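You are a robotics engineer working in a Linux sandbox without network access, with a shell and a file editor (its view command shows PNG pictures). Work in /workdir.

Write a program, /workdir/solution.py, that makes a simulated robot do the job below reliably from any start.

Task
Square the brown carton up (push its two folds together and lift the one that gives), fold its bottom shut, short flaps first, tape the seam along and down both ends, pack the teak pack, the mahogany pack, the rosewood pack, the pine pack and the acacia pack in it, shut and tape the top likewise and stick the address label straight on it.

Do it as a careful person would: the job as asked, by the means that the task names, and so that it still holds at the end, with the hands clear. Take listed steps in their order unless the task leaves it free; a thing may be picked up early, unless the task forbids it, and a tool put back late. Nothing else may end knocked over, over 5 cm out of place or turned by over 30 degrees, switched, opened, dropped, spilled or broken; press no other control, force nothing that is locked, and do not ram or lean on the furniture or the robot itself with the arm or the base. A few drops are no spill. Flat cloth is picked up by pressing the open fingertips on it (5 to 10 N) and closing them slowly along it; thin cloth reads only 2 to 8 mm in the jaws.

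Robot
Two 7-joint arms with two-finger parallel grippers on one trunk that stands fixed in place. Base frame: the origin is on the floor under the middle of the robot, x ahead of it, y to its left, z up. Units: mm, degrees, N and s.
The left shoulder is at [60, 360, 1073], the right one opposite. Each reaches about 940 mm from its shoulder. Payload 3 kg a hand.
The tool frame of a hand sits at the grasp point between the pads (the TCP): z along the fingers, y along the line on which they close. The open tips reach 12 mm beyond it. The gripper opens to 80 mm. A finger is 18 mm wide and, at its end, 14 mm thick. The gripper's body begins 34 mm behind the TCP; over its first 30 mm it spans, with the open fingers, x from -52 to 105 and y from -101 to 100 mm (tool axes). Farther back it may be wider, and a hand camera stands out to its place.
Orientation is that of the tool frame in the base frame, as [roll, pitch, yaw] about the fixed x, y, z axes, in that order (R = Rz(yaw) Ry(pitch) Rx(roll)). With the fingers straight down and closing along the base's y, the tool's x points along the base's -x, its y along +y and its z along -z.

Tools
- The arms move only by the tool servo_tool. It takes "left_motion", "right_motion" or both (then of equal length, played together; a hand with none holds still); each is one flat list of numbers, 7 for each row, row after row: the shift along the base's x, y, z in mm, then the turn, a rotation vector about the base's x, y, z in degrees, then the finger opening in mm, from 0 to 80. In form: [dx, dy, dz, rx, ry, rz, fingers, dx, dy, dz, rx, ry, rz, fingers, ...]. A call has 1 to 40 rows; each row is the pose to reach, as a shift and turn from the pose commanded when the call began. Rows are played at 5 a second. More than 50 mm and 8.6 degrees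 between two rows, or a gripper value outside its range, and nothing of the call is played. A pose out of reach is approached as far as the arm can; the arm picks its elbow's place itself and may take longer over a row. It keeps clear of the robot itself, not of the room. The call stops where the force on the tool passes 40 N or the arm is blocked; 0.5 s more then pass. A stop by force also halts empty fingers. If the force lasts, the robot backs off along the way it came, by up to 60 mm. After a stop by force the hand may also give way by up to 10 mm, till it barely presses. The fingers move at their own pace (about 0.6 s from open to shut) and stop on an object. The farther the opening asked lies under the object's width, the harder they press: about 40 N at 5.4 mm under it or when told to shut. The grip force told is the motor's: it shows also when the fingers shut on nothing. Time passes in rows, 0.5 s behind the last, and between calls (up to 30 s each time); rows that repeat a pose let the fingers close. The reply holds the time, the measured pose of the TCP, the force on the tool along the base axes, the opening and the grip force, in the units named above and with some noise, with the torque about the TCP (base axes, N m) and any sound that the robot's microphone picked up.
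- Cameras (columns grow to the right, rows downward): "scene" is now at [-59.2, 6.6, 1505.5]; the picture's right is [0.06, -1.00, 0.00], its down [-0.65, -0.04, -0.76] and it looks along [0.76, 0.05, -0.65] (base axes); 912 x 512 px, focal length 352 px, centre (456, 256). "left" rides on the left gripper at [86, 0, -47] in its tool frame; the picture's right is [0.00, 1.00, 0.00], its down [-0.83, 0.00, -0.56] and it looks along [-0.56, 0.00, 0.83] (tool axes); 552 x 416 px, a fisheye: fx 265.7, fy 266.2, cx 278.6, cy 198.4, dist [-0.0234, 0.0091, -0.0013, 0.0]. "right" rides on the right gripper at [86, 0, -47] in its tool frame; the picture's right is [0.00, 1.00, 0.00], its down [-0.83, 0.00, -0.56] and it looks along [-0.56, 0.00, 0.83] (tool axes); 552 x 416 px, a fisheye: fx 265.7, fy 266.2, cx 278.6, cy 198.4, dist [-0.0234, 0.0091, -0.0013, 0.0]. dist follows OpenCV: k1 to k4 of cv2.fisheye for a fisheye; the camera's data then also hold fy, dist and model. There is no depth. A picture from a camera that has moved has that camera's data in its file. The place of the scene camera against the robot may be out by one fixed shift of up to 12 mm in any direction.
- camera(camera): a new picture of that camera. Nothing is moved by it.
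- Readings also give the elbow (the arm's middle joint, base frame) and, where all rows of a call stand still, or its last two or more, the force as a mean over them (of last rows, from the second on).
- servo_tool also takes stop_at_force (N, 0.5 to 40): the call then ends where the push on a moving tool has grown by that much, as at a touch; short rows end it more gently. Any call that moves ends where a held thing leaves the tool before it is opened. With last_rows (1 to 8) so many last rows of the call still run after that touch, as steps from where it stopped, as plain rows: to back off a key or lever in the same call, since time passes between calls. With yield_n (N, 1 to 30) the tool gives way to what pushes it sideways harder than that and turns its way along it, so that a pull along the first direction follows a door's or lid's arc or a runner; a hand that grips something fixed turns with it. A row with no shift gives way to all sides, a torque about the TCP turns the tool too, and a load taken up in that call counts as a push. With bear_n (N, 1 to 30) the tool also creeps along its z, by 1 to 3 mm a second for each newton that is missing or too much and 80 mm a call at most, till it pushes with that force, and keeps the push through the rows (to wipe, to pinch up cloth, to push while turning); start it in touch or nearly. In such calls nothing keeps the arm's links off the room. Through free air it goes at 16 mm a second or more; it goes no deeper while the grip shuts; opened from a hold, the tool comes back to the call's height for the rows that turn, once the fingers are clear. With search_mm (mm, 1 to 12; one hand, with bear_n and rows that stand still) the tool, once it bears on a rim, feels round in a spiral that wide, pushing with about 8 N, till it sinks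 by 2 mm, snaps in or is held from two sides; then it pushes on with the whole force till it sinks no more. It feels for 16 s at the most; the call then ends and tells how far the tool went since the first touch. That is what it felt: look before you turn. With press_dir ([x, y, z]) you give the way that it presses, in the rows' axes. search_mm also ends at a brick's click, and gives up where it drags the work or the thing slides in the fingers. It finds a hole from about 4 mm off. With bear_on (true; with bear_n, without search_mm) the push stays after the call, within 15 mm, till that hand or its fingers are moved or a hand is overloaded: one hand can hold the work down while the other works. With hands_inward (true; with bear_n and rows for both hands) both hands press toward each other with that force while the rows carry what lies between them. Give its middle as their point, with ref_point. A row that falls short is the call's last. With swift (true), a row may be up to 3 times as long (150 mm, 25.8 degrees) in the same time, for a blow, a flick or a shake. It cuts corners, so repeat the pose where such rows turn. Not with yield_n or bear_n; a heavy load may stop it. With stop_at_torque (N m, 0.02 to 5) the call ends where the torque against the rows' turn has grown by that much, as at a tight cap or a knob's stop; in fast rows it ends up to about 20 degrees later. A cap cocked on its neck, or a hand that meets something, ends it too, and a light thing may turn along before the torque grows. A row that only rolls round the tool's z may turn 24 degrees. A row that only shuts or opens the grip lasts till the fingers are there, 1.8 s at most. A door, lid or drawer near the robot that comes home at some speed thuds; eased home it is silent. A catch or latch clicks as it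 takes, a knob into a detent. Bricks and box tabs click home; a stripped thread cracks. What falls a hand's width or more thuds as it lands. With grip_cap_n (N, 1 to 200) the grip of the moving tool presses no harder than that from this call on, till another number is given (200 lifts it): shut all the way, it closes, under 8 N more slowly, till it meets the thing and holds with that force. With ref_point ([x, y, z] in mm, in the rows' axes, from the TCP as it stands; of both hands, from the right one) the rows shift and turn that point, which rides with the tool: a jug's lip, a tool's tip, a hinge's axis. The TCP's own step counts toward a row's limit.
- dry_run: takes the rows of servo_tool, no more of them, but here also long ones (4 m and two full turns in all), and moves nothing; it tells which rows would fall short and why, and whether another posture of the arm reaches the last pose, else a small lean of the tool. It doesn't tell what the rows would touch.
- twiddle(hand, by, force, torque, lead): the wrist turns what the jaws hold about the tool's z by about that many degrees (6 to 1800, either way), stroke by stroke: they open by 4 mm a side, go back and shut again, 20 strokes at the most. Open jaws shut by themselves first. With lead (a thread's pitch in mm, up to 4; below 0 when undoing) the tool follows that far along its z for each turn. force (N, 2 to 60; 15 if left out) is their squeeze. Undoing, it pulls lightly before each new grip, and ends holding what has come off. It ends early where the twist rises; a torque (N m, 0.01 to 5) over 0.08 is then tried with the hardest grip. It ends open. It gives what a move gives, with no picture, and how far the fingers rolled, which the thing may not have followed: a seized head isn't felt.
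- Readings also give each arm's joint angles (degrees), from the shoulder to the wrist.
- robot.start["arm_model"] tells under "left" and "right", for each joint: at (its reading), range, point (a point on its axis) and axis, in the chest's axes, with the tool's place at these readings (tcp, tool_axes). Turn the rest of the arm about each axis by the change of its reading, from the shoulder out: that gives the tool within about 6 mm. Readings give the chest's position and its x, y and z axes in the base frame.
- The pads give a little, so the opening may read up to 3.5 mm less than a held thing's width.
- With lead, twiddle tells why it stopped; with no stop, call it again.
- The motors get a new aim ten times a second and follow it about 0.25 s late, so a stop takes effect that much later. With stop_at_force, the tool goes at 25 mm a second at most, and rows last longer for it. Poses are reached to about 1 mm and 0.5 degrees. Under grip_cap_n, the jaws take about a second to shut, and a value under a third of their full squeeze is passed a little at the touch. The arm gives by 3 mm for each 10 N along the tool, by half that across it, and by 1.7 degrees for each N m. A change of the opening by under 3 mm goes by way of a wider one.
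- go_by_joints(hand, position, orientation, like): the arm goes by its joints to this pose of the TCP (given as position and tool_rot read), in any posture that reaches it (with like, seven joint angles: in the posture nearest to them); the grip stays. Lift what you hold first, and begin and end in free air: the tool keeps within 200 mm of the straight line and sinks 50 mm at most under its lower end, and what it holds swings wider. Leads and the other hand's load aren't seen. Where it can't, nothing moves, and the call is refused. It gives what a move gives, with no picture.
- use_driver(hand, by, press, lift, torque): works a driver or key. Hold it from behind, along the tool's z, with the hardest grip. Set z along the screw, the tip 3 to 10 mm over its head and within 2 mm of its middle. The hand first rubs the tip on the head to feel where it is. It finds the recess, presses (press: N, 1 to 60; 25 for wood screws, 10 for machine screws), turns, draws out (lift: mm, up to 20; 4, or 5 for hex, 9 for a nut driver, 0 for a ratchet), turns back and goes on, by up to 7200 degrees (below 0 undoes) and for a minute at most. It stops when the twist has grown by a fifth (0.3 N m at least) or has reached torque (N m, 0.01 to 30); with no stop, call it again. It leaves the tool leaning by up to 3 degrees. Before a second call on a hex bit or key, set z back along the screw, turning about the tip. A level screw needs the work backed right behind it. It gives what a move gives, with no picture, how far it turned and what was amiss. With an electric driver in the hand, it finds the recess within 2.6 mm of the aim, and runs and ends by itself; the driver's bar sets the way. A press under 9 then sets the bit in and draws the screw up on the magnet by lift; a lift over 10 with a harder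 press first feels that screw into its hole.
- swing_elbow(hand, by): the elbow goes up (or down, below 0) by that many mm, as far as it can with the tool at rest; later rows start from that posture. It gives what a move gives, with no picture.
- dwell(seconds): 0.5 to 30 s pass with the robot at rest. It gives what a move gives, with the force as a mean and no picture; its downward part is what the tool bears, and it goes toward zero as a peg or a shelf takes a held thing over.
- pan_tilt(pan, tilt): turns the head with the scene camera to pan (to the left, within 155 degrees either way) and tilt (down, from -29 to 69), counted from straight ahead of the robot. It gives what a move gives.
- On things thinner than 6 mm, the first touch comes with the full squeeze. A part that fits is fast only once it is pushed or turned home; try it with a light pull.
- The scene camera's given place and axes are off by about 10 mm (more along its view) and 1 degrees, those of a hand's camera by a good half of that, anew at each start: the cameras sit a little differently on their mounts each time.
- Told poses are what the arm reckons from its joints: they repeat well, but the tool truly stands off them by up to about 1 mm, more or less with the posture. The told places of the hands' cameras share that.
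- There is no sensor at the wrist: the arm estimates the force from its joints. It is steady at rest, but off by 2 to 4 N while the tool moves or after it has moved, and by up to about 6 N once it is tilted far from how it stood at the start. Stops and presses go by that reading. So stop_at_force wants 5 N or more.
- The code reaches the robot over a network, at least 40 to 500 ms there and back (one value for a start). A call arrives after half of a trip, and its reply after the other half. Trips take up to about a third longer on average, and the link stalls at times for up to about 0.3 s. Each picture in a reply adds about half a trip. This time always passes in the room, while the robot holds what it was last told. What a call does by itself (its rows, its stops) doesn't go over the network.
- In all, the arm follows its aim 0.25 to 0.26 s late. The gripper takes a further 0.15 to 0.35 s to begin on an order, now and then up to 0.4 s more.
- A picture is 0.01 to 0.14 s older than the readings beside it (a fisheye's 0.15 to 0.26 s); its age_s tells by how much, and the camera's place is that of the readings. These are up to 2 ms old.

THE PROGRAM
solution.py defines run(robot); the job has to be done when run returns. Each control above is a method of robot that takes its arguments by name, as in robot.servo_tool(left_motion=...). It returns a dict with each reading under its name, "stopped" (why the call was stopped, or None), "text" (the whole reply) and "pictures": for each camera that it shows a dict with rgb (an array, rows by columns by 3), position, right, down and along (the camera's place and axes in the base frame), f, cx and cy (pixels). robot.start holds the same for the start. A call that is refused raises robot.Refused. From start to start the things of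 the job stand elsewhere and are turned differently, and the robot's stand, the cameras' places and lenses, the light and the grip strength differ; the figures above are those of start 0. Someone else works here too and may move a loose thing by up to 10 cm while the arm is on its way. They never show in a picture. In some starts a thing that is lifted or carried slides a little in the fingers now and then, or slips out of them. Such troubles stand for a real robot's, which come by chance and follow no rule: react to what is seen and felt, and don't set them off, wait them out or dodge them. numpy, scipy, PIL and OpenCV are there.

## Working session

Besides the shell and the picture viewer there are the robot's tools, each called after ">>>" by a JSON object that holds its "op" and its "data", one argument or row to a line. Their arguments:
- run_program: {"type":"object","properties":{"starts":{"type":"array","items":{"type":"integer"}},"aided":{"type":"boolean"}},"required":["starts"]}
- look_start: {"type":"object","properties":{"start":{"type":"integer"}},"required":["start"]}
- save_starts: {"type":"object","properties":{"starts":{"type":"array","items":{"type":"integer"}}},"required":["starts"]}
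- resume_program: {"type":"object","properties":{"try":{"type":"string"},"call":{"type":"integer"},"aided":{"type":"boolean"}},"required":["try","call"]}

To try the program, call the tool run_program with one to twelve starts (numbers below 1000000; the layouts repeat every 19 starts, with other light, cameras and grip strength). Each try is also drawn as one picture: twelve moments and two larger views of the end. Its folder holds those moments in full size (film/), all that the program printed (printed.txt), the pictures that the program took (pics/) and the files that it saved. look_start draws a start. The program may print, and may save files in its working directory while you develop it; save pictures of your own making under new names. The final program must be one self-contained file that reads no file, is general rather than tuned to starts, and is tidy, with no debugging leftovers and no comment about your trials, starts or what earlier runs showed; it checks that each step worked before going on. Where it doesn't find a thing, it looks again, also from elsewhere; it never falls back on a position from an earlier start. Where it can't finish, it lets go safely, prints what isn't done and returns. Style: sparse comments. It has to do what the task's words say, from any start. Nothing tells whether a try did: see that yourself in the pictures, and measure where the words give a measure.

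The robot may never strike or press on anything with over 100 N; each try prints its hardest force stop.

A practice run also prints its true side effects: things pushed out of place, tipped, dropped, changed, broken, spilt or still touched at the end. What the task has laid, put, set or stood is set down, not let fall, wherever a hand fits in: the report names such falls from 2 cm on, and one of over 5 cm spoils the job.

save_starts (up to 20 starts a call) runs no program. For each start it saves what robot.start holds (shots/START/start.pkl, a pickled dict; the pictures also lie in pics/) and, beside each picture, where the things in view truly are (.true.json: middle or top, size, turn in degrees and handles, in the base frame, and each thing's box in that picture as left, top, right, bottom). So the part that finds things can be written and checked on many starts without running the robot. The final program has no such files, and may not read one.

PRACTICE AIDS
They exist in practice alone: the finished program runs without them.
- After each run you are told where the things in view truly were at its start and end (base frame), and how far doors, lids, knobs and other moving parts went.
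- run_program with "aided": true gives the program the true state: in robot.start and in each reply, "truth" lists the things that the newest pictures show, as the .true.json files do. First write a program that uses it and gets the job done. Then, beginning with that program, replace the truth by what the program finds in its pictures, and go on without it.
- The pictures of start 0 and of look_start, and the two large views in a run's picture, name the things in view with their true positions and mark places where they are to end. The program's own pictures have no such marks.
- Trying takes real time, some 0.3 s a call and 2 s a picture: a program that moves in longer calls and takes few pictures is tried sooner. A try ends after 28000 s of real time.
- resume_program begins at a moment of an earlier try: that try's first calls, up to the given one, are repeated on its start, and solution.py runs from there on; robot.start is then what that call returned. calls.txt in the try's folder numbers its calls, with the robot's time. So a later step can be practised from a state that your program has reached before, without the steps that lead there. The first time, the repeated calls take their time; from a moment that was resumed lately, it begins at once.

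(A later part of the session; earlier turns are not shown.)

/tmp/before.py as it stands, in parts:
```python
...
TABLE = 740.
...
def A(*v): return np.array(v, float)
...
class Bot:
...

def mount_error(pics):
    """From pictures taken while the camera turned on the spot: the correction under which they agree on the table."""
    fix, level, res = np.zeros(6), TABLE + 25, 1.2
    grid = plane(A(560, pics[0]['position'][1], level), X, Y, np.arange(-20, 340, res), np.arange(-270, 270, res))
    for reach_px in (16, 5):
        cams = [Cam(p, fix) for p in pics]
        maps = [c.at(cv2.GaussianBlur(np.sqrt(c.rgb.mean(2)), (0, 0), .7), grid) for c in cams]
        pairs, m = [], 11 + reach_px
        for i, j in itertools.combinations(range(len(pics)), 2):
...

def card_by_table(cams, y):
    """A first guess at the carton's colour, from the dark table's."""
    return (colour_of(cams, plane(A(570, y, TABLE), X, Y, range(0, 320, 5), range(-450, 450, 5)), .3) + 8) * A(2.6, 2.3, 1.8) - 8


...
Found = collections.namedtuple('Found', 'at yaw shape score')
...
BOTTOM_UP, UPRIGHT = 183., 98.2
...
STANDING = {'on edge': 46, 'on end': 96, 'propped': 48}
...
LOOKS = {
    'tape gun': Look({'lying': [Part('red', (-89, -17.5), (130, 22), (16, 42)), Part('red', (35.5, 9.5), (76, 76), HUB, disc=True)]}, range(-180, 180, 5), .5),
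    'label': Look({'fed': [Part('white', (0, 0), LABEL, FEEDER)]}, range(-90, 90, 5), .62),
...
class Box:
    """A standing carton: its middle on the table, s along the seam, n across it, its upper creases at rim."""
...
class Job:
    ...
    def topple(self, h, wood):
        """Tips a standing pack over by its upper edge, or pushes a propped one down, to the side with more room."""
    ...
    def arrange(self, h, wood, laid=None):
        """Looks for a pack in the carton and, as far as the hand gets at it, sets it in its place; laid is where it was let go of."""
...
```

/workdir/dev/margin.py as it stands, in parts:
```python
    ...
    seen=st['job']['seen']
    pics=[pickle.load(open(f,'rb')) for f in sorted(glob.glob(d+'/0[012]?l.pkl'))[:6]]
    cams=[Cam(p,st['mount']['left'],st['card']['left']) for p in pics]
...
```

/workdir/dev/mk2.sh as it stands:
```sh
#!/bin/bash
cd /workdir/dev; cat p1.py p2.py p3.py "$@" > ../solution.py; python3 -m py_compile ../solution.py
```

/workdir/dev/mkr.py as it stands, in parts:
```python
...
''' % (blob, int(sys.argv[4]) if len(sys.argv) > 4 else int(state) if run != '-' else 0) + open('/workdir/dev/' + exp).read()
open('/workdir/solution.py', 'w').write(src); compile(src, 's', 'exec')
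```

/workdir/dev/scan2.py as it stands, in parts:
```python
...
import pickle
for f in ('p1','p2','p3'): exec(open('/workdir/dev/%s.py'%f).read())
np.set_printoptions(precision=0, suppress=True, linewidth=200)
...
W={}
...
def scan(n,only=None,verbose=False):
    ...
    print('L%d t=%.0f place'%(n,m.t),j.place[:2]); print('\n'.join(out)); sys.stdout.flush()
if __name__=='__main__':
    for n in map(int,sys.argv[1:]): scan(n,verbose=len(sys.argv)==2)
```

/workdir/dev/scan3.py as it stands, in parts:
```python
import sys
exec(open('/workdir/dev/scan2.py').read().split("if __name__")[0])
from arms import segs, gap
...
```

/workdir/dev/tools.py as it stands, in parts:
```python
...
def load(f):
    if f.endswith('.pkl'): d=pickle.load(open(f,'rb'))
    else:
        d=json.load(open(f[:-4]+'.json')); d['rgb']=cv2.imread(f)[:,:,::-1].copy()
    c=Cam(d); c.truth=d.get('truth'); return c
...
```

```bash
cd /workdir/dev; cat > eq.py <<'E'
import sys, hashlib, io, contextlib as _cl
ext=sys.argv[1]
src=open('/workdir/dev/scan2.py').read().replace("%s.py'%f","%s."+ext+"'%f").replace("if __name__=='__main__':","if 0:")
exec(src)
H=hashlib.md5(); _pl=Bot.play
def pl(b,rows,**o):
    H.update(repr([[(np.round(p,4).tolist(),np.round(R,6).tolist(),round(float(g),4)) for p,R,g in r] for r in rows.values()]+[o]).replace('-0.0','0.0').encode()); return _pl(b,rows,**o)
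Bot.play=pl
for n in range(19):
    with _cl.redirect_stdout(io.StringIO()): scan(n)
    j=W['job']
    if n in (2,9):
        j.box=Box(j.place,90,UPRIGHT); g=j.seen['tape gun']
        for shape in STANDING:
            j.seen['teak']=Found(A(700,300,TABLE),20,shape,1)
            with contextlib.suppress(Trouble): j.topple('left','teak')
        for f,gun in((j.flip_gun,g._replace(shape='flipped')),(j.tip_gun,g._replace(shape='on edge',yaw=170)),(j.turn_gun,g._replace(yaw=120))):
            with contextlib.suppress(Trouble): f(gun)
        for a,nn,yaw,top in((5,20,0,28),(70,25,0,28),(60,0,80,28),(-70,25,5,46)):
            j.packed=[]; j.seen['teak']=g; j.see_inside=lambda h,w: Found(j.box.c+Y*a+X*nn,yaw,top,.8)
            with contextlib.suppress(Trouble): j.arrange('left','teak')
    print(n,H.hexdigest()[:8],end=' | ')
E
(python3 eq.py b9 > a.txt 2>&1 &) ; python3 eq.py py > b.txt 2>&1; sleep 8; cmp a.txt b.txt && echo SAME; tail -c 200 b.txt; echo
python3 - <<'E'
import pickle, glob, numpy as np, runpy
out=[]
for f in('/tmp/before.py','/workdir/solution.py'):
    g=runpy.run_path(f); d='/workdir/runs/075_start540'
    pics=[pickle.load(open(x,'rb')) for x in sorted(glob.glob(d+'/0[012]?l.pkl'))[:6]]
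    fix=g['mount_error'](pics); cams=[g['Cam'](p,fix) for p in pics]; card=g['card_by_table'](cams,20)
    cams=[g['Cam'](p,fix,card) for p in pics]
    out.append(repr((fix,card,g['find'](cams,g['lying'](2),np.array([720,20]),(170,300)),g['find'](cams,g['LOOKS']['teak'],np.array([755,350]),(215,390)))))
print(out[0]==out[1], out[1][:400])
E
```

```text
SAME
1e2a8d | 5 9c774748 | 6 efbb541e | 7 57199daf | 8 ef40fb84 | 9 876778b9 | 10 cc3e8da3 | 11 fc52f481 | 12 de567763 | 13 e47d8941 | 14 34398ab3 | 15 8099caac | 16 260cbcb0 | 17 81f4e8bc | 18 86213d92 | 
True (array([ -0.20225845,  -6.06786999, -17.88458874,   0.12821374,
         0.58670575,  -0.15601003]), array([198.77871094, 143.8       ,  89.18681641]), Found(at=array([676.04466361,   4.0787237 , 740.        ]), yaw=np.float64(1.322826215918516), shape=2, score=0.7533478140830994), Found(at=array([782.10861605, 498.98274339, 740.        ]), yaw=np.float64(1.0123912267252946), shape='lying', score=
```

```bash
cd /workdir/dev; ./mk2.sh; cp ../solution.py final1.py; for k in 1 2 3; do cp p$k.py p$k.f1; done; md5sum ../solution.py; tail -14 ../solution.py
```

```text
b43468979d480e6a7271397b83d5d095  ../solution.py
        level -= self.bear(peel(13, 36), Z, 3.5)
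        b.mv('right', *[peel(13, opening, opening - 36) for opening in range(40, 81, 4)], hold=3)
        b.mv('right', up(b.aim['right'], 50), step=10)


def run(robot):
    job = Job(robot)
    steps = job.steps()
    for k, (_, step, *arguments) in enumerate(steps):
        why = job.attempt(step, *arguments)
        if why:
            print(f'Stopped: {why}. Not done:', '; '.join(name for name, *_ in steps[k:]))
            return
    print('The carton is packed, taped and labelled.')
```

>>> {"op": "run_program", "data": {
  "starts": [551,554,555,557,558,560,561,562,563,565,566,569],
  "aided": false
}}

```text
start 551: the program ran to its end; ended at 1327 s after 783 calls; force stops 1, the hardest at 40 N; side effects: none; picture: runs/077_start551/film.png
truly, at the start (base frame, mm): teak pack middle [670.0, 475.0, 754.0], turned -128.0 degrees; brown carton inside top [681.0, 104.0, 828.0], turned -101.0 degrees; mahogany pack middle [655.0, 333.0, 754.0], turned -122.0 degrees; rosewood pack middle [792.0, 330.0, 754.0], turned -28.0 degrees; pine pack middle [915.0, 256.0, 754.0], turned -137.0 degrees; acacia pack middle [804.0, 466.0, 754.0], turned 158.0 degrees; address label middle [842.0, -448.0, 815.0], turned -98.0 degrees; brown carton back wall middle [693.0, -72.0, 752.0], turned to 178.0 degrees (shut 90.0, open 0.0); brown carton back bottom flap middle [600.0, -54.0, 752.0], turned to 0.0 degrees (shut 90.0, open 0.0); brown carton right bottom flap middle [598.0, -89.0, 745.0], turned to -0.0 degrees (shut 90.0, open 0.0); brown carton back top flap middle [785.0, -89.0, 752.0], turned to 0.0 degrees (shut 90.0, open 0.0); red tape gun middle [739.0, -276.0, 769.0], turned -7.0 degrees; brown carton front bottom flap middle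 [632.0, 113.0, 742.0], turned to 0.0 degrees (shut 90.0, open 0.0); brown carton front top flap middle [817.0, 78.0, 742.0], turned to 0.0 degrees (shut 90.0, open 0.0); brown carton left wall middle [731.0, 130.0, 749.0], turned to 2.0 degrees (shut 90.0, open 0.0); brown carton left bottom flap middle [643.0, 147.0, 749.0], turned to 0.0 degrees (shut 90.0, open 0.0)
truly, at the end (base frame, mm): brown carton middle [692.0, -106.0, 792.0], turned -175.0 degrees; address label middle [680.0, -64.0, 845.0], turned -85.0 degrees
truly, parts that move: brown carton back wall turns from 90 (shut) to 0 (open) degrees: 178 at the start, 45.2 to 178 on the way, 90.4 at the end; brown carton back bottom flap turns from 90 (shut) to 0 (open) degrees: 0 at the start, 0 to 90.4 on the way, 90 at the end; brown carton right bottom flap turns from 90 (shut) to 0 (open) degrees: -0 at the start, -0 to 155.3 on the way, 89.7 at the end; brown carton back top flap turns from 90 (shut) to 0 (open) degrees: 0 at the start, -1.6 to 90.3 on the way, 90.1 at the end; brown carton front bottom flap turns from 90 (shut) to 0 (open) degrees: 0 at the start, -0.4 to 90.4 on the way, 90 at the end; brown carton front top flap turns from 90 (shut) to 0 (open) degrees: 0 at the start, -0.4 to 90.3 on the way, 90.1 at the end; brown carton left wall turns from 90 (shut) to 0 (open) degrees: 2 at the start, 2 to 134.8 on the way, 89.6 at the end; brown carton left bottom flap turns from 90 (shut) to 0 (open) degrees: 0 at the start, 0 to 154 on the way, 89.7 at the end
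The carton is packed, taped and labelled.

start 554: the program ran to its end; ended at 1353 s after 820 calls; force stops 1, the hardest at 40 N; side effects: none; picture: runs/077_start554/film.png
truly, at the start (base frame, mm): brown carton middle [722.0, 107.0, 742.0], turned -94.0 degrees; teak pack middle [639.0, 352.0, 754.0], turned -6.0 degrees; brown carton inside top [678.0, 110.0, 828.0], turned -94.0 degrees; mahogany pack middle [659.0, 476.0, 754.0], turned -8.0 degrees; rosewood pack middle [923.0, 191.0, 754.0], turned -125.0 degrees; pine pack middle [894.0, 432.0, 754.0], turned 85.0 degrees; acacia pack middle [755.0, 384.0, 754.0], turned 93.0 degrees; address label middle [638.0, -445.0, 815.0], turned -101.0 degrees; brown carton left bottom flap middle [635.0, 149.0, 749.0], turned to 0.0 degrees (shut 90.0, open 0.0); brown carton back bottom flap middle [616.0, -55.0, 752.0], turned to 0.0 degrees (shut 90.0, open 0.0); brown carton front bottom flap middle [629.0, 114.0, 742.0], turned to 0.0 degrees (shut 90.0, open 0.0); brown carton left wall middle [725.0, 142.0, 749.0], turned to 2.0 degrees (shut 90.0, open 0.0); brown carton back wall middle [710.0, -62.0, 752.0], turned to 178.0 degrees (shut 90.0, open 0.0)
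truly, at the end (base frame, mm): brown carton middle [683.0, -107.0, 792.0], turned -177.0 degrees; address label middle [672.0, -65.0, 845.0], turned -87.0 degrees; label feeder middle [663.0, -450.0, 777.0], turned -101.0 degrees
truly, parts that move: brown carton left bottom flap turns from 90 (shut) to 0 (open) degrees: 0 at the start, 0 to 154.6 on the way, 89.7 at the end; brown carton back bottom flap turns from 90 (shut) to 0 (open) degrees: 0 at the start, 0 to 90.4 on the way, 90 at the end; brown carton front bottom flap turns from 90 (shut) to 0 (open) degrees: 0 at the start, -0.1 to 90.4 on the way, 90 at the end; brown carton left wall turns from 90 (shut) to 0 (open) degrees: 2 at the start, 2 to 133.6 on the way, 89 at the end; brown carton back wall turns from 90 (shut) to 0 (open) degrees: 178 at the start, 46.4 to 178 on the way, 91 at the end; brown carton back top flap turns from 90 (shut) to 0 (open) degrees: 0 at the start, -1.7 to 90.3 on the way, 90.1 at the end; brown carton left top flap turns from 90 (shut) to 0 (open) degrees: 0 at the start, -0.1 to 142 on the way, 89.9 at the end; brown carton right bottom flap turns from 90 (shut) to 0 (open) degrees: -0 at the start, -0 to 154.8 on the way, 89.7 at the end
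The carton is packed, taped and labelled.

start 555: the program ran to its end; ended at 1292 s after 753 calls; force stops 0; side effects: none; picture: runs/077_start555/film.png
truly, at the start (base frame, mm): teak pack middle [635.0, 435.0, 754.0], turned -131.0 degrees; brown carton inside top [676.0, 36.0, 828.0], turned -106.0 degrees; mahogany pack middle [619.0, 256.0, 754.0], turned 59.0 degrees; rosewood pack middle [776.0, 222.0, 754.0], turned 5.0 degrees; pine pack middle [868.0, 345.0, 754.0], turned 70.0 degrees; acacia pack middle [741.0, 386.0, 754.0], turned 91.0 degrees; address label middle [762.0, -547.0, 815.0], turned -122.0 degrees; brown carton back bottom flap middle [581.0, -113.0, 752.0], turned to 0.0 degrees (shut 90.0, open 0.0); brown carton right bottom flap middle [575.0, -148.0, 745.0], turned to -0.0 degrees (shut 90.0, open 0.0); brown carton back wall middle [671.0, -140.0, 752.0], turned to 178.0 degrees (shut 90.0, open 0.0); brown carton back top flap middle [761.0, -166.0, 752.0], turned to 0.0 degrees (shut 90.0, open 0.0); brown carton left bottom flap middle [643.0, 82.0, 749.0], turned to 0.0 degrees (shut 90.0, open 0.0); brown carton front bottom flap middle [629.0, 50.0, 742.0], turned to 0.0 degrees (shut 90.0, open 0.0); brown carton left wall middle [729.0, 57.0, 749.0], turned to 2.0 degrees (shut 90.0, open 0.0); brown carton front top flap middle [809.0, -3.0, 742.0], turned to 0.0 degrees (shut 90.0, open 0.0); red tape gun middle [814.0, -336.0, 769.0], turned 2.0 degrees
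truly, at the end (base frame, mm): brown carton middle [690.0, -104.0, 792.0], turned -176.0 degrees; address label middle [679.0, -63.0, 845.0], turned -86.0 degrees
truly, parts that move: brown carton back bottom flap turns from 90 (shut) to 0 (open) degrees: 0 at the start, 0 to 90.3 on the way, 90 at the end; brown carton right bottom flap turns from 90 (shut) to 0 (open) degrees: -0 at the start, -0 to 150.6 on the way, 89.7 at the end; brown carton back wall turns from 90 (shut) to 0 (open) degrees: 178 at the start, 45.5 to 178 on the way, 90.8 at the end; brown carton back top flap turns from 90 (shut) to 0 (open) degrees: 0 at the start, -2.1 to 90.3 on the way, 90.1 at the end; brown carton left bottom flap turns from 90 (shut) to 0 (open) degrees: 0 at the start, 0 to 154.5 on the way, 89.7 at the end; brown carton front bottom flap turns from 90 (shut) to 0 (open) degrees: 0 at the start, -0.3 to 90.4 on the way, 90 at the end; brown carton left wall turns from 90 (shut) to 0 (open) degrees: 2 at the start, 2 to 134.5 on the way, 89.2 at the end; brown carton front top flap turns from 90 (shut) to 0 (open) degrees: 0 at the start, -0.7 to 90.3 on the way, 90.1 at the end
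The carton is packed, taped and labelled.

start 557: the program ran to its end; ended at 1417 s after 855 calls; force stops 2, the hardest at 40 N; side effects: none; picture: runs/077_start557/film.png
truly, at the start (base frame, mm): brown carton middle [730.0, 15.0, 742.0], turned -90.0 degrees; teak pack middle [581.0, 299.0, 754.0], turned 86.0 degrees; brown carton inside top [685.0, 15.0, 828.0], turned -90.0 degrees; mahogany pack middle [701.0, 301.0, 754.0], turned -25.0 degrees; rosewood pack middle [857.0, 191.0, 754.0], turned 138.0 degrees; pine pack middle [723.0, 445.0, 754.0], turned -167.0 degrees; acacia pack middle [824.0, 328.0, 754.0], turned 15.0 degrees; address label middle [725.0, -515.0, 815.0], turned -90.0 degrees; brown carton back bottom flap middle [636.0, -155.0, 752.0], turned to 0.0 degrees (shut 90.0, open 0.0); brown carton back wall middle [730.0, -155.0, 752.0], turned to 178.0 degrees (shut 90.0, open 0.0); brown carton front bottom flap middle [636.0, 15.0, 742.0], turned to 0.0 degrees (shut 90.0, open 0.0); brown carton left bottom flap middle [640.0, 50.0, 749.0], turned to 0.0 degrees (shut 90.0, open 0.0); red tape gun middle [744.0, -363.0, 769.0], turned 5.0 degrees; brown carton left wall middle [730.0, 50.0, 749.0], turned to 2.0 degrees (shut 90.0, open 0.0); brown carton back top flap middle [824.0, -155.0, 752.0], turned to 0.0 degrees (shut 90.0, open 0.0)
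truly, at the end (base frame, mm): brown carton middle [689.0, -106.0, 792.0], turned -176.0 degrees; address label middle [689.0, -64.0, 845.0], turned 94.0 degrees
truly, parts that move: brown carton back bottom flap turns from 90 (shut) to 0 (open) degrees: 0 at the start, 0 to 90.4 on the way, 90 at the end; brown carton back wall turns from 90 (shut) to 0 (open) degrees: 178 at the start, 45.8 to 178 on the way, 90.8 at the end; brown carton front bottom flap turns from 90 (shut) to 0 (open) degrees: 0 at the start, -0.1 to 90.3 on the way, 90 at the end; brown carton left bottom flap turns from 90 (shut) to 0 (open) degrees: 0 at the start, 0 to 152.6 on the way, 89.7 at the end; brown carton left wall turns from 90 (shut) to 0 (open) degrees: 2 at the start, 2 to 134.2 on the way, 89.2 at the end; brown carton back top flap turns from 90 (shut) to 0 (open) degrees: 0 at the start, -1.8 to 90.3 on the way, 90.1 at the end; brown carton left top flap turns from 90 (shut) to 0 (open) degrees: 0 at the start, -0.1 to 142 on the way, 89.8 at the end; brown carton right bottom flap turns from 90 (shut) to 0 (open) degrees: -0 at the start, -0 to 154.3 on the way, 89.7 at the end
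The carton is packed, taped and labelled.

start 558: the program ran to its end; ended at 1647 s after 995 calls; force stops 0; side effects: none; picture: runs/077_start558/film.png
truly, at the start (base frame, mm): brown carton middle [670.0, 198.0, 742.0], turned -69.0 degrees; teak pack middle [601.0, 392.0, 754.0], turned 168.0 degrees; brown carton inside top [628.0, 182.0, 828.0], turned -69.0 degrees; mahogany pack middle [785.0, 446.0, 754.0], turned -104.0 degrees; rosewood pack middle [922.0, 576.0, 754.0], turned 91.0 degrees; pine pack middle [898.0, 431.0, 754.0], turned 161.0 degrees; acacia pack middle [760.0, 574.0, 754.0], turned -173.0 degrees; address label middle [803.0, -354.0, 815.0], turned -91.0 degrees; brown carton back bottom flap middle [642.0, 6.0, 752.0], turned to 0.0 degrees (shut 90.0, open 0.0); brown carton back wall middle [730.0, 39.0, 752.0], turned to 178.0 degrees (shut 90.0, open 0.0); red tape gun middle [764.0, -197.0, 769.0], turned -3.0 degrees; brown carton back top flap middle [818.0, 72.0, 752.0], turned to 0.0 degrees (shut 90.0, open 0.0); brown carton front bottom flap middle [582.0, 165.0, 742.0], turned to 0.0 degrees (shut 90.0, open 0.0); brown carton left bottom flap middle [574.0, 199.0, 749.0], turned to 0.0 degrees (shut 90.0, open 0.0); brown carton left wall middle [658.0, 231.0, 749.0], turned to 2.0 degrees (shut 90.0, open 0.0); brown carton front top flap middle [758.0, 231.0, 742.0], turned to 0.0 degrees (shut 90.0, open 0.0)
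truly, at the end (base frame, mm): brown carton middle [681.0, -48.0, 792.0], turned -177.0 degrees; address label middle [650.0, -7.0, 845.0], turned -87.0 degrees
truly, parts that move: brown carton back bottom flap turns from 90 (shut) to 0 (open) degrees: 0 at the start, 0 to 90.3 on the way, 90 at the end; brown carton back wall turns from 90 (shut) to 0 (open) degrees: 178 at the start, 45.6 to 178 on the way, 90.7 at the end; brown carton back top flap turns from 90 (shut) to 0 (open) degrees: 0 at the start, -2 to 90.3 on the way, 90.1 at the end; brown carton front bottom flap turns from 90 (shut) to 0 (open) degrees: 0 at the start, -0.2 to 90.3 on the way, 90 at the end; brown carton left bottom flap turns from 90 (shut) to 0 (open) degrees: 0 at the start, 0 to 153.3 on the way, 89.7 at the end; brown carton left wall turns from 90 (shut) to 0 (open) degrees: 2 at the start, 2 to 134.4 on the way, 89.3 at the end; brown carton front top flap turns from 90 (shut) to 0 (open) degrees: 0 at the start, -0.4 to 90.3 on the way, 90.1 at the end; brown carton left top flap turns from 90 (shut) to 0 (open) degrees: 0 at the start, -0.3 to 142 on the way, 89.9 at the end
The carton is packed, taped and labelled.

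start 560: the program ran to its end; ended at 1405 s after 848 calls; force stops 0; side effects: none; picture: runs/077_start560/film.png
truly, at the start (base frame, mm): brown carton middle [670.0, 78.0, 742.0], turned -75.0 degrees; teak pack middle [672.0, 445.0, 754.0], turned 30.0 degrees; brown carton inside top [627.0, 66.0, 828.0], turned -75.0 degrees; mahogany pack middle [612.0, 311.0, 754.0], turned -68.0 degrees; rosewood pack middle [846.0, 200.0, 754.0], turned -99.0 degrees; pine pack middle [939.0, 395.0, 754.0], turned 67.0 degrees; acacia pack middle [776.0, 380.0, 754.0], turned 73.0 degrees; address label middle [703.0, -440.0, 815.0], turned -76.0 degrees; brown carton back bottom flap middle [623.0, -111.0, 752.0], turned to 0.0 degrees (shut 90.0, open 0.0); brown carton right bottom flap middle [636.0, -144.0, 745.0], turned to -0.0 degrees (shut 90.0, open 0.0); brown carton front bottom flap middle [580.0, 54.0, 742.0], turned to 0.0 degrees (shut 90.0, open 0.0); brown carton left bottom flap middle [574.0, 89.0, 749.0], turned to 0.0 degrees (shut 90.0, open 0.0); brown carton back wall middle [714.0, -86.0, 752.0], turned to 178.0 degrees (shut 90.0, open 0.0); brown carton left wall middle [661.0, 112.0, 749.0], turned to 2.0 degrees (shut 90.0, open 0.0); brown carton back top flap middle [805.0, -62.0, 752.0], turned to 0.0 degrees (shut 90.0, open 0.0); red tape gun middle [755.0, -256.0, 769.0], turned -2.0 degrees
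truly, at the end (base frame, mm): brown carton middle [687.0, -95.0, 792.0], turned -176.0 degrees; address label middle [687.0, -50.0, 845.0], turned 94.0 degrees; label feeder middle [729.0, -434.0, 777.0], turned -76.0 degrees
truly, parts that move: brown carton back bottom flap turns from 90 (shut) to 0 (open) degrees: 0 at the start, 0 to 90.4 on the way, 90 at the end; brown carton right bottom flap turns from 90 (shut) to 0 (open) degrees: -0 at the start, -0 to 154.8 on the way, 89.7 at the end; brown carton front bottom flap turns from 90 (shut) to 0 (open) degrees: 0 at the start, -0.1 to 90.4 on the way, 90 at the end; brown carton left bottom flap turns from 90 (shut) to 0 (open) degrees: 0 at the start, 0 to 153.8 on the way, 89.7 at the end; brown carton back wall turns from 90 (shut) to 0 (open) degrees: 178 at the start, 45.8 to 178 on the way, 90 at the end; brown carton left wall turns from 90 (shut) to 0 (open) degrees: 2 at the start, 2 to 134.2 on the way, 90 at the end; brown carton back top flap turns from 90 (shut) to 0 (open) degrees: 0 at the start, -1.5 to 90.3 on the way, 90 at the end; brown carton left top flap turns from 90 (shut) to 0 (open) degrees: 0 at the start, -0.1 to 142 on the way, 89.9 at the end
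The carton is packed, taped and labelled.

start 561: the program ran to its end; ended at 1469 s after 850 calls; force stops 0; side effects: none; picture: runs/077_start561/film.png
truly, at the start (base frame, mm): brown carton middle [659.0, 54.0, 742.0], turned -85.0 degrees; teak pack middle [621.0, 258.0, 754.0], turned 57.0 degrees; brown carton inside top [615.0, 50.0, 828.0], turned -85.0 degrees; mahogany pack middle [859.0, 233.0, 754.0], turned 117.0 degrees; rosewood pack middle [889.0, 369.0, 754.0], turned 131.0 degrees; pine pack middle [882.0, -46.0, 754.0], turned 58.0 degrees; acacia pack middle [605.0, 427.0, 754.0], turned 75.0 degrees; address label middle [688.0, -508.0, 815.0], turned -82.0 degrees; brown carton back bottom flap middle [580.0, -123.0, 752.0], turned to 0.0 degrees (shut 90.0, open 0.0); brown carton right bottom flap middle [587.0, -158.0, 745.0], turned to -0.0 degrees (shut 90.0, open 0.0); brown carton back wall middle [673.0, -115.0, 752.0], turned to 178.0 degrees (shut 90.0, open 0.0); brown carton back top flap middle [767.0, -108.0, 752.0], turned to 0.0 degrees (shut 90.0, open 0.0); brown carton front bottom flap middle [566.0, 46.0, 742.0], turned to 0.0 degrees (shut 90.0, open 0.0); red tape gun middle [807.0, -302.0, 769.0], turned 20.0 degrees; brown carton left bottom flap middle [567.0, 82.0, 749.0], turned to 0.0 degrees (shut 90.0, open 0.0); brown carton left wall middle [656.0, 89.0, 749.0], turned to 2.0 degrees (shut 90.0, open 0.0)
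truly, at the end (base frame, mm): brown carton middle [686.0, -105.0, 792.0], turned -176.0 degrees; address label middle [687.0, -62.0, 845.0], turned 94.0 degrees; label feeder middle [714.0, -504.0, 777.0], turned -82.0 degrees
truly, parts that move: brown carton back bottom flap turns from 90 (shut) to 0 (open) degrees: 0 at the start, 0 to 90.4 on the way, 90 at the end; brown carton right bottom flap turns from 90 (shut) to 0 (open) degrees: -0 at the start, -0 to 154.8 on the way, 89.7 at the end; brown carton back wall turns from 90 (shut) to 0 (open) degrees: 178 at the start, 45.5 to 178 on the way, 90.8 at the end; brown carton back top flap turns from 90 (shut) to 0 (open) degrees: 0 at the start, -1.5 to 90.3 on the way, 90.1 at the end; brown carton front bottom flap turns from 90 (shut) to 0 (open) degrees: 0 at the start, -0.3 to 90.4 on the way, 90 at the end; brown carton left bottom flap turns from 90 (shut) to 0 (open) degrees: 0 at the start, 0 to 151.7 on the way, 89.7 at the end; brown carton left wall turns from 90 (shut) to 0 (open) degrees: 2 at the start, 2 to 134.5 on the way, 89.2 at the end; brown carton left top flap turns from 90 (shut) to 0 (open) degrees: 0 at the start, -0.3 to 142 on the way, 89.8 at the end
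The carton is packed, taped and labelled.

start 562: the program ran to its end; ended at 1685 s after 908 calls; force stops 0; side effects: none; picture: runs/077_start562/film.png
truly, at the start (base frame, mm): brown carton middle [719.0, -96.0, 742.0], turned -110.0 degrees; teak pack middle [910.0, 169.0, 754.0], turned -152.0 degrees; brown carton inside top [677.0, -80.0, 828.0], turned -110.0 degrees; mahogany pack middle [682.0, 279.0, 754.0], turned -151.0 degrees; rosewood pack middle [745.0, 131.0, 754.0], turned 154.0 degrees; pine pack middle [914.0, -123.0, 754.0], turned -96.0 degrees; acacia pack middle [879.0, 298.0, 754.0], turned -28.0 degrees; address label middle [661.0, -645.0, 815.0], turned -74.0 degrees; brown carton back bottom flap middle [572.0, -223.0, 752.0], turned to 0.0 degrees (shut 90.0, open 0.0); brown carton back wall middle [660.0, -255.0, 752.0], turned to 178.0 degrees (shut 90.0, open 0.0); brown carton front bottom flap middle [631.0, -63.0, 742.0], turned to 0.0 degrees (shut 90.0, open 0.0); brown carton left bottom flap middle [647.0, -32.0, 749.0], turned to 0.0 degrees (shut 90.0, open 0.0); brown carton back top flap middle [748.0, -288.0, 752.0], turned to 0.0 degrees (shut 90.0, open 0.0); brown carton left wall middle [731.0, -63.0, 749.0], turned to 2.0 degrees (shut 90.0, open 0.0); brown carton front top flap middle [807.0, -128.0, 742.0], turned to 0.0 degrees (shut 90.0, open 0.0); brown carton left top flap middle [815.0, -94.0, 749.0], turned to 0.0 degrees (shut 90.0, open 0.0)
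truly, at the end (base frame, mm): brown carton middle [676.0, -106.0, 792.0], turned -177.0 degrees; address label middle [680.0, -64.0, 845.0], turned 93.0 degrees; label feeder middle [686.0, -638.0, 777.0], turned -74.0 degrees; face veneer middle [607.0, 704.0, 759.0], turned -91.0 degrees
truly, parts that move: brown carton back bottom flap turns from 90 (shut) to 0 (open) degrees: 0 at the start, 0 to 90.3 on the way, 90 at the end; brown carton back wall turns from 90 (shut) to 0 (open) degrees: 178 at the start, 45.7 to 178 on the way, 90.5 at the end; brown carton front bottom flap turns from 90 (shut) to 0 (open) degrees: 0 at the start, -0.1 to 90.4 on the way, 90 at the end; brown carton left bottom flap turns from 90 (shut) to 0 (open) degrees: 0 at the start, 0 to 152.9 on the way, 89.7 at the end; brown carton back top flap turns from 90 (shut) to 0 (open) degrees: 0 at the start, -1.6 to 90.3 on the way, 90.1 at the end; brown carton left wall turns from 90 (shut) to 0 (open) degrees: 2 at the start, 2 to 134.3 on the way, 89.5 at the end; brown carton front top flap turns from 90 (shut) to 0 (open) degrees: 0 at the start, -0.4 to 90.3 on the way, 90.1 at the end; brown carton left top flap turns from 90 (shut) to 0 (open) degrees: 0 at the start, -0.2 to 142 on the way, 89.8 at the end
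The carton is packed, taped and labelled.

start 563: the program ran to its end; ended at 1363 s after 825 calls; force stops 0; side effects: none; picture: runs/077_start563/film.png
truly, at the start (base frame, mm): brown carton middle [679.0, 92.0, 742.0], turned -92.0 degrees; teak pack middle [598.0, 352.0, 754.0], turned 39.0 degrees; brown carton inside top [634.0, 93.0, 828.0], turned -92.0 degrees; mahogany pack middle [794.0, 278.0, 754.0], turned -109.0 degrees; rosewood pack middle [913.0, 333.0, 754.0], turned 4.0 degrees; pine pack middle [878.0, 498.0, 754.0], turned 132.0 degrees; acacia pack middle [626.0, 533.0, 754.0], turned -96.0 degrees; address label middle [746.0, -459.0, 815.0], turned -83.0 degrees; brown carton back bottom flap middle [580.0, -75.0, 752.0], turned to 0.0 degrees (shut 90.0, open 0.0); brown carton back wall middle [674.0, -78.0, 752.0], turned to 178.0 degrees (shut 90.0, open 0.0); brown carton left bottom flap middle [590.0, 129.0, 749.0], turned to 0.0 degrees (shut 90.0, open 0.0); brown carton back top flap middle [768.0, -81.0, 752.0], turned to 0.0 degrees (shut 90.0, open 0.0); brown carton left wall middle [680.0, 127.0, 749.0], turned to 2.0 degrees (shut 90.0, open 0.0); brown carton front bottom flap middle [585.0, 94.0, 742.0], turned to 0.0 degrees (shut 90.0, open 0.0); brown carton left top flap middle [770.0, 124.0, 749.0], turned to 0.0 degrees (shut 90.0, open 0.0); brown carton front top flap middle [773.0, 89.0, 742.0], turned to 0.0 degrees (shut 90.0, open 0.0)
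truly, at the end (base frame, mm): brown carton middle [683.0, -106.0, 792.0], turned -176.0 degrees; address label middle [684.0, -62.0, 845.0], turned 94.0 degrees
truly, parts that move: brown carton back bottom flap turns from 90 (shut) to 0 (open) degrees: 0 at the start, 0 to 90.4 on the way, 90 at the end; brown carton back wall turns from 90 (shut) to 0 (open) degrees: 178 at the start, 45.6 to 178 on the way, 90.3 at the end; brown carton left bottom flap turns from 90 (shut) to 0 (open) degrees: 0 at the start, 0 to 154.4 on the way, 89.7 at the end; brown carton back top flap turns from 90 (shut) to 0 (open) degrees: 0 at the start, -1.7 to 90.3 on the way, 90.1 at the end; brown carton left wall turns from 90 (shut) to 0 (open) degrees: 2 at the start, 2 to 134.4 on the way, 89.7 at the end; brown carton front bottom flap turns from 90 (shut) to 0 (open) degrees: 0 at the start, -0.1 to 90.4 on the way, 90 at the end; brown carton left top flap turns from 90 (shut) to 0 (open) degrees: 0 at the start, -0.2 to 142 on the way, 89.9 at the end; brown carton front top flap turns from 90 (shut) to 0 (open) degrees: 0 at the start, -0.2 to 90.3 on the way, 90.1 at the end
The carton is packed, taped and labelled.

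start 565: the program ran to its end; ended at 1425 s after 824 calls; force stops 0; side effects: none; picture: runs/077_start565/film.png
truly, at the start (base frame, mm): brown carton middle [677.0, -6.0, 742.0], turned -92.0 degrees; teak pack middle [602.0, 220.0, 754.0], turned -108.0 degrees; brown carton inside top [632.0, -4.0, 828.0], turned -92.0 degrees; mahogany pack middle [740.0, 256.0, 754.0], turned -113.0 degrees; rosewood pack middle [925.0, 171.0, 754.0], turned 72.0 degrees; pine pack middle [873.0, 297.0, 754.0], turned -81.0 degrees; acacia pack middle [746.0, 436.0, 754.0], turned 116.0 degrees; address label middle [694.0, -554.0, 815.0], turned -109.0 degrees; brown carton back bottom flap middle [578.0, -172.0, 752.0], turned to 0.0 degrees (shut 90.0, open 0.0); brown carton back wall middle [672.0, -175.0, 752.0], turned to 178.0 degrees (shut 90.0, open 0.0); brown carton front bottom flap middle [583.0, -3.0, 742.0], turned to 0.0 degrees (shut 90.0, open 0.0); brown carton left bottom flap middle [588.0, 32.0, 749.0], turned to 0.0 degrees (shut 90.0, open 0.0); brown carton back top flap middle [766.0, -178.0, 752.0], turned to 0.0 degrees (shut 90.0, open 0.0); brown carton left wall middle [678.0, 30.0, 749.0], turned to 2.0 degrees (shut 90.0, open 0.0); brown carton front top flap middle [771.0, -8.0, 742.0], turned to 0.0 degrees (shut 90.0, open 0.0); brown carton left top flap middle [768.0, 27.0, 749.0], turned to 0.0 degrees (shut 90.0, open 0.0)
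truly, at the end (base frame, mm): brown carton middle [685.0, -106.0, 792.0], turned -176.0 degrees; address label middle [675.0, -64.0, 845.0], turned -86.0 degrees; label feeder middle [718.0, -562.0, 777.0], turned -109.0 degrees
truly, parts that move: brown carton back bottom flap turns from 90 (shut) to 0 (open) degrees: 0 at the start, 0 to 90.4 on the way, 90 at the end; brown carton back wall turns from 90 (shut) to 0 (open) degrees: 178 at the start, 46 to 178 on the way, 90.3 at the end; brown carton front bottom flap turns from 90 (shut) to 0 (open) degrees: 0 at the start, -0.3 to 90.4 on the way, 90 at the end; brown carton left bottom flap turns from 90 (shut) to 0 (open) degrees: 0 at the start, 0 to 152.7 on the way, 89.7 at the end; brown carton back top flap turns from 90 (shut) to 0 (open) degrees: 0 at the start, -1.8 to 90.3 on the way, 90.1 at the end; brown carton left wall turns from 90 (shut) to 0 (open) degrees: 2 at the start, 2 to 134 on the way, 89.7 at the end; brown carton front top flap turns from 90 (shut) to 0 (open) degrees: 0 at the start, -0.4 to 90.3 on the way, 90.1 at the end; brown carton left top flap turns from 90 (shut) to 0 (open) degrees: 0 at the start, -0.2 to 142 on the way, 89.9 at the end
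The carton is packed, taped and labelled.

start 566: the program ran to its end; ended at 1430 s after 773 calls; force stops 0; side effects: none; picture: runs/077_start566/film.png
truly, at the start (base frame, mm): brown carton middle [667.0, 157.0, 742.0], turned -83.0 degrees; teak pack middle [632.0, 587.0, 754.0], turned -43.0 degrees; brown carton inside top [623.0, 152.0, 828.0], turned -83.0 degrees; mahogany pack middle [608.0, 383.0, 754.0], turned 141.0 degrees; rosewood pack middle [722.0, 421.0, 754.0], turned 78.0 degrees; pine pack middle [825.0, 380.0, 754.0], turned -109.0 degrees; acacia pack middle [893.0, 241.0, 754.0], turned -54.0 degrees; address label middle [661.0, -381.0, 815.0], turned -128.0 degrees; brown carton back bottom flap middle [595.0, -23.0, 752.0], turned to 0.0 degrees (shut 90.0, open 0.0); brown carton right bottom flap middle [603.0, -57.0, 745.0], turned to -0.0 degrees (shut 90.0, open 0.0); brown carton back wall middle [688.0, -11.0, 752.0], turned to 178.0 degrees (shut 90.0, open 0.0); brown carton front bottom flap middle [574.0, 146.0, 742.0], turned to 0.0 degrees (shut 90.0, open 0.0); brown carton back top flap middle [781.0, 0.0, 752.0], turned to 0.0 degrees (shut 90.0, open 0.0); brown carton left bottom flap middle [574.0, 181.0, 749.0], turned to 0.0 degrees (shut 90.0, open 0.0); brown carton left wall middle [663.0, 192.0, 749.0], turned to 2.0 degrees (shut 90.0, open 0.0); label feeder middle [682.0, -396.0, 777.0], turned -128.0 degrees
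truly, at the end (base frame, mm): brown carton middle [690.0, -105.0, 792.0], turned -175.0 degrees; address label middle [679.0, -61.0, 845.0], turned -86.0 degrees; label feeder middle [681.0, -396.0, 777.0], turned -128.0 degrees
truly, parts that move: brown carton back bottom flap turns from 90 (shut) to 0 (open) degrees: 0 at the start, 0 to 90.4 on the way, 90 at the end; brown carton right bottom flap turns from 90 (shut) to 0 (open) degrees: -0 at the start, -0 to 151.9 on the way, 89.7 at the end; brown carton back wall turns from 90 (shut) to 0 (open) degrees: 178 at the start, 45.9 to 178 on the way, 89.9 at the end; brown carton front bottom flap turns from 90 (shut) to 0 (open) degrees: 0 at the start, -0.1 to 90.4 on the way, 90 at the end; brown carton back top flap turns from 90 (shut) to 0 (open) degrees: 0 at the start, -1.5 to 90.3 on the way, 90.1 at the end; brown carton left bottom flap turns from 90 (shut) to 0 (open) degrees: 0 at the start, 0 to 155 on the way, 89.7 at the end; brown carton left wall turns from 90 (shut) to 0 (open) degrees: 2 at the start, 2 to 134.1 on the way, 90.1 at the end; brown carton left top flap turns from 90 (shut) to 0 (open) degrees: 0 at the start, -0.1 to 142 on the way, 89.9 at the end
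The carton is packed, taped and labelled.

start 569: the program ran to its end; ended at 1630 s after 826 calls; force stops 0; side effects: none; picture: runs/077_start569/film.png
truly, at the start (base frame, mm): teak pack middle [602.0, 391.0, 754.0], turned -112.0 degrees; brown carton inside top [664.0, 132.0, 828.0], turned -103.0 degrees; mahogany pack middle [682.0, 352.0, 754.0], turned -94.0 degrees; rosewood pack middle [773.0, 336.0, 754.0], turned -80.0 degrees; pine pack middle [910.0, 178.0, 754.0], turned 85.0 degrees; acacia pack middle [877.0, 351.0, 754.0], turned 13.0 degrees; address label middle [640.0, -434.0, 815.0], turned -99.0 degrees; brown carton back bottom flap middle [576.0, -22.0, 752.0], turned to 0.0 degrees (shut 90.0, open 0.0); brown carton right bottom flap middle [572.0, -57.0, 745.0], turned to -0.0 degrees (shut 90.0, open 0.0); brown carton back wall middle [668.0, -44.0, 752.0], turned to 178.0 degrees (shut 90.0, open 0.0); brown carton front bottom flap middle [616.0, 143.0, 742.0], turned to 0.0 degrees (shut 90.0, open 0.0); brown carton left bottom flap middle [628.0, 176.0, 749.0], turned to 0.0 degrees (shut 90.0, open 0.0); brown carton back top flap middle [759.0, -66.0, 752.0], turned to 0.0 degrees (shut 90.0, open 0.0); brown carton left wall middle [715.0, 156.0, 749.0], turned to 2.0 degrees (shut 90.0, open 0.0); brown carton front top flap middle [798.0, 100.0, 742.0], turned to 0.0 degrees (shut 90.0, open 0.0); brown carton left top flap middle [803.0, 135.0, 749.0], turned to 0.0 degrees (shut 90.0, open 0.0)
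truly, at the end (base frame, mm): brown carton middle [691.0, -105.0, 792.0], turned -175.0 degrees; address label middle [680.0, -64.0, 845.0], turned -86.0 degrees; label feeder middle [666.0, -439.0, 777.0], turned -98.0 degrees
truly, parts that move: brown carton back bottom flap turns from 90 (shut) to 0 (open) degrees: 0 at the start, 0 to 90.4 on the way, 90 at the end; brown carton right bottom flap turns from 90 (shut) to 0 (open) degrees: -0 at the start, -0 to 153.1 on the way, 89.7 at the end; brown carton back wall turns from 90 (shut) to 0 (open) degrees: 178 at the start, 46.1 to 178 on the way, 90.4 at the end; brown carton front bottom flap turns from 90 (shut) to 0 (open) degrees: 0 at the start, -0.3 to 90.4 on the way, 90 at the end; brown carton left bottom flap turns from 90 (shut) to 0 (open) degrees: 0 at the start, 0 to 155 on the way, 89.7 at the end; brown carton back top flap turns from 90 (shut) to 0 (open) degrees: 0 at the start, -2 to 90.3 on the way, 90.1 at the end; brown carton left wall turns from 90 (shut) to 0 (open) degrees: 2 at the start, 2 to 133.9 on the way, 89.6 at the end; brown carton front top flap turns from 90 (shut) to 0 (open) degrees: 0 at the start, -0.5 to 90.3 on the way, 90.1 at the end
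The carton is packed, taped and labelled.
```

```bash
cd /workdir; md5sum solution.py; ls -d runs/077*; ls runs/077_start551 runs/077_start551/film; for d in runs/077_start*; do echo == $d; cat $d/printed.txt | tail -8; grep -ciE "left the tool|held thing" $d/calls.txt; grep -iE "stopped|force" $d/calls.txt | head -5; done
```

```text
b43468979d480e6a7271397b83d5d095  solution.py
runs/077_start551
runs/077_start554
runs/077_start555
runs/077_start557
runs/077_start558
runs/077_start560
runs/077_start561
runs/077_start562
runs/077_start563
runs/077_start565
runs/077_start566
runs/077_start569
runs/077_start551:
calls.txt
film
film.png
pics
printed.txt
solution.py

runs/077_start551/film:
00_0s.png
01_33s.png
02_91s.png
03_134s.png
04_222s.png
05_311s.png
06_477s.png
07_657s.png
08_812s.png
09_950s.png
10_1169s.png
11_1327s.png
== runs/077_start551
The carton is packed, taped and labelled.
0
== runs/077_start554
The carton is packed, taped and labelled.
0
== runs/077_start555
The carton is packed, taped and labelled.
0
== runs/077_start557
The carton is packed, taped and labelled.
0
== runs/077_start558
The carton is packed, taped and labelled.
0
== runs/077_start560
The carton is packed, taped and labelled.
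0
== runs/077_start561
The carton is packed, taped and labelled.
0
== runs/077_start562
The carton is packed, taped and labelled.
0
== runs/077_start563
The carton is packed, taped and labelled.
0
== runs/077_start565
The carton is packed, taped and labelled.
0
== runs/077_start566
The carton is packed, taped and labelled.
0
== runs/077_start569
The carton is packed, taped and labelled.
0
```

```bash
cd /workdir; head -5 runs/077_start551/calls.txt; tail -5 runs/077_start551/calls.txt; for d in runs/077_start*; do echo $d $(wc -l < $d/calls.txt) $(ls $d/pics | wc -l); done; ls runs/077_start551/pics | tail -20; python3 -c "
from PIL import Image
import glob
for f in sorted(glob.glob('runs/077_start551/film/*'))[-1:]+['runs/077_start551/film.png']: print(f, Image.open(f).size)"
```

```text
1 1.0 s servo_tool
2 3.6 s servo_tool
3 4.5 s swing_elbow
4 5.5 s swing_elbow
5 5.6 s camera
779 1322.3 s servo_tool
780 1322.4 s camera
781 1324.0 s servo_tool
782 1326.2 s servo_tool
783 1327.2 s swing_elbow
runs/077_start551 783 194
runs/077_start554 820 202
runs/077_start555 753 186
runs/077_start557 855 210
runs/077_start558 995 266
runs/077_start560 848 212
runs/077_start561 850 212
runs/077_start562 908 226
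runs/077_start563 825 206
runs/077_start565 824 200
runs/077_start566 773 190
runs/077_start569 826 200
741_left.json
741_left.png
742_right.json
742_right.png
747_right.json
747_right.png
786_right.json
786_right.png
791_left.json
791_left.png
792_right.json
792_right.png
799_right.json
799_right.png
822_left.json
822_left.png
823_right.json
823_right.png
840_right.json
840_right.png
runs/077_start551/film/11_1327s.png (640, 400)
runs/077_start551/film.png (1280, 1000)
```

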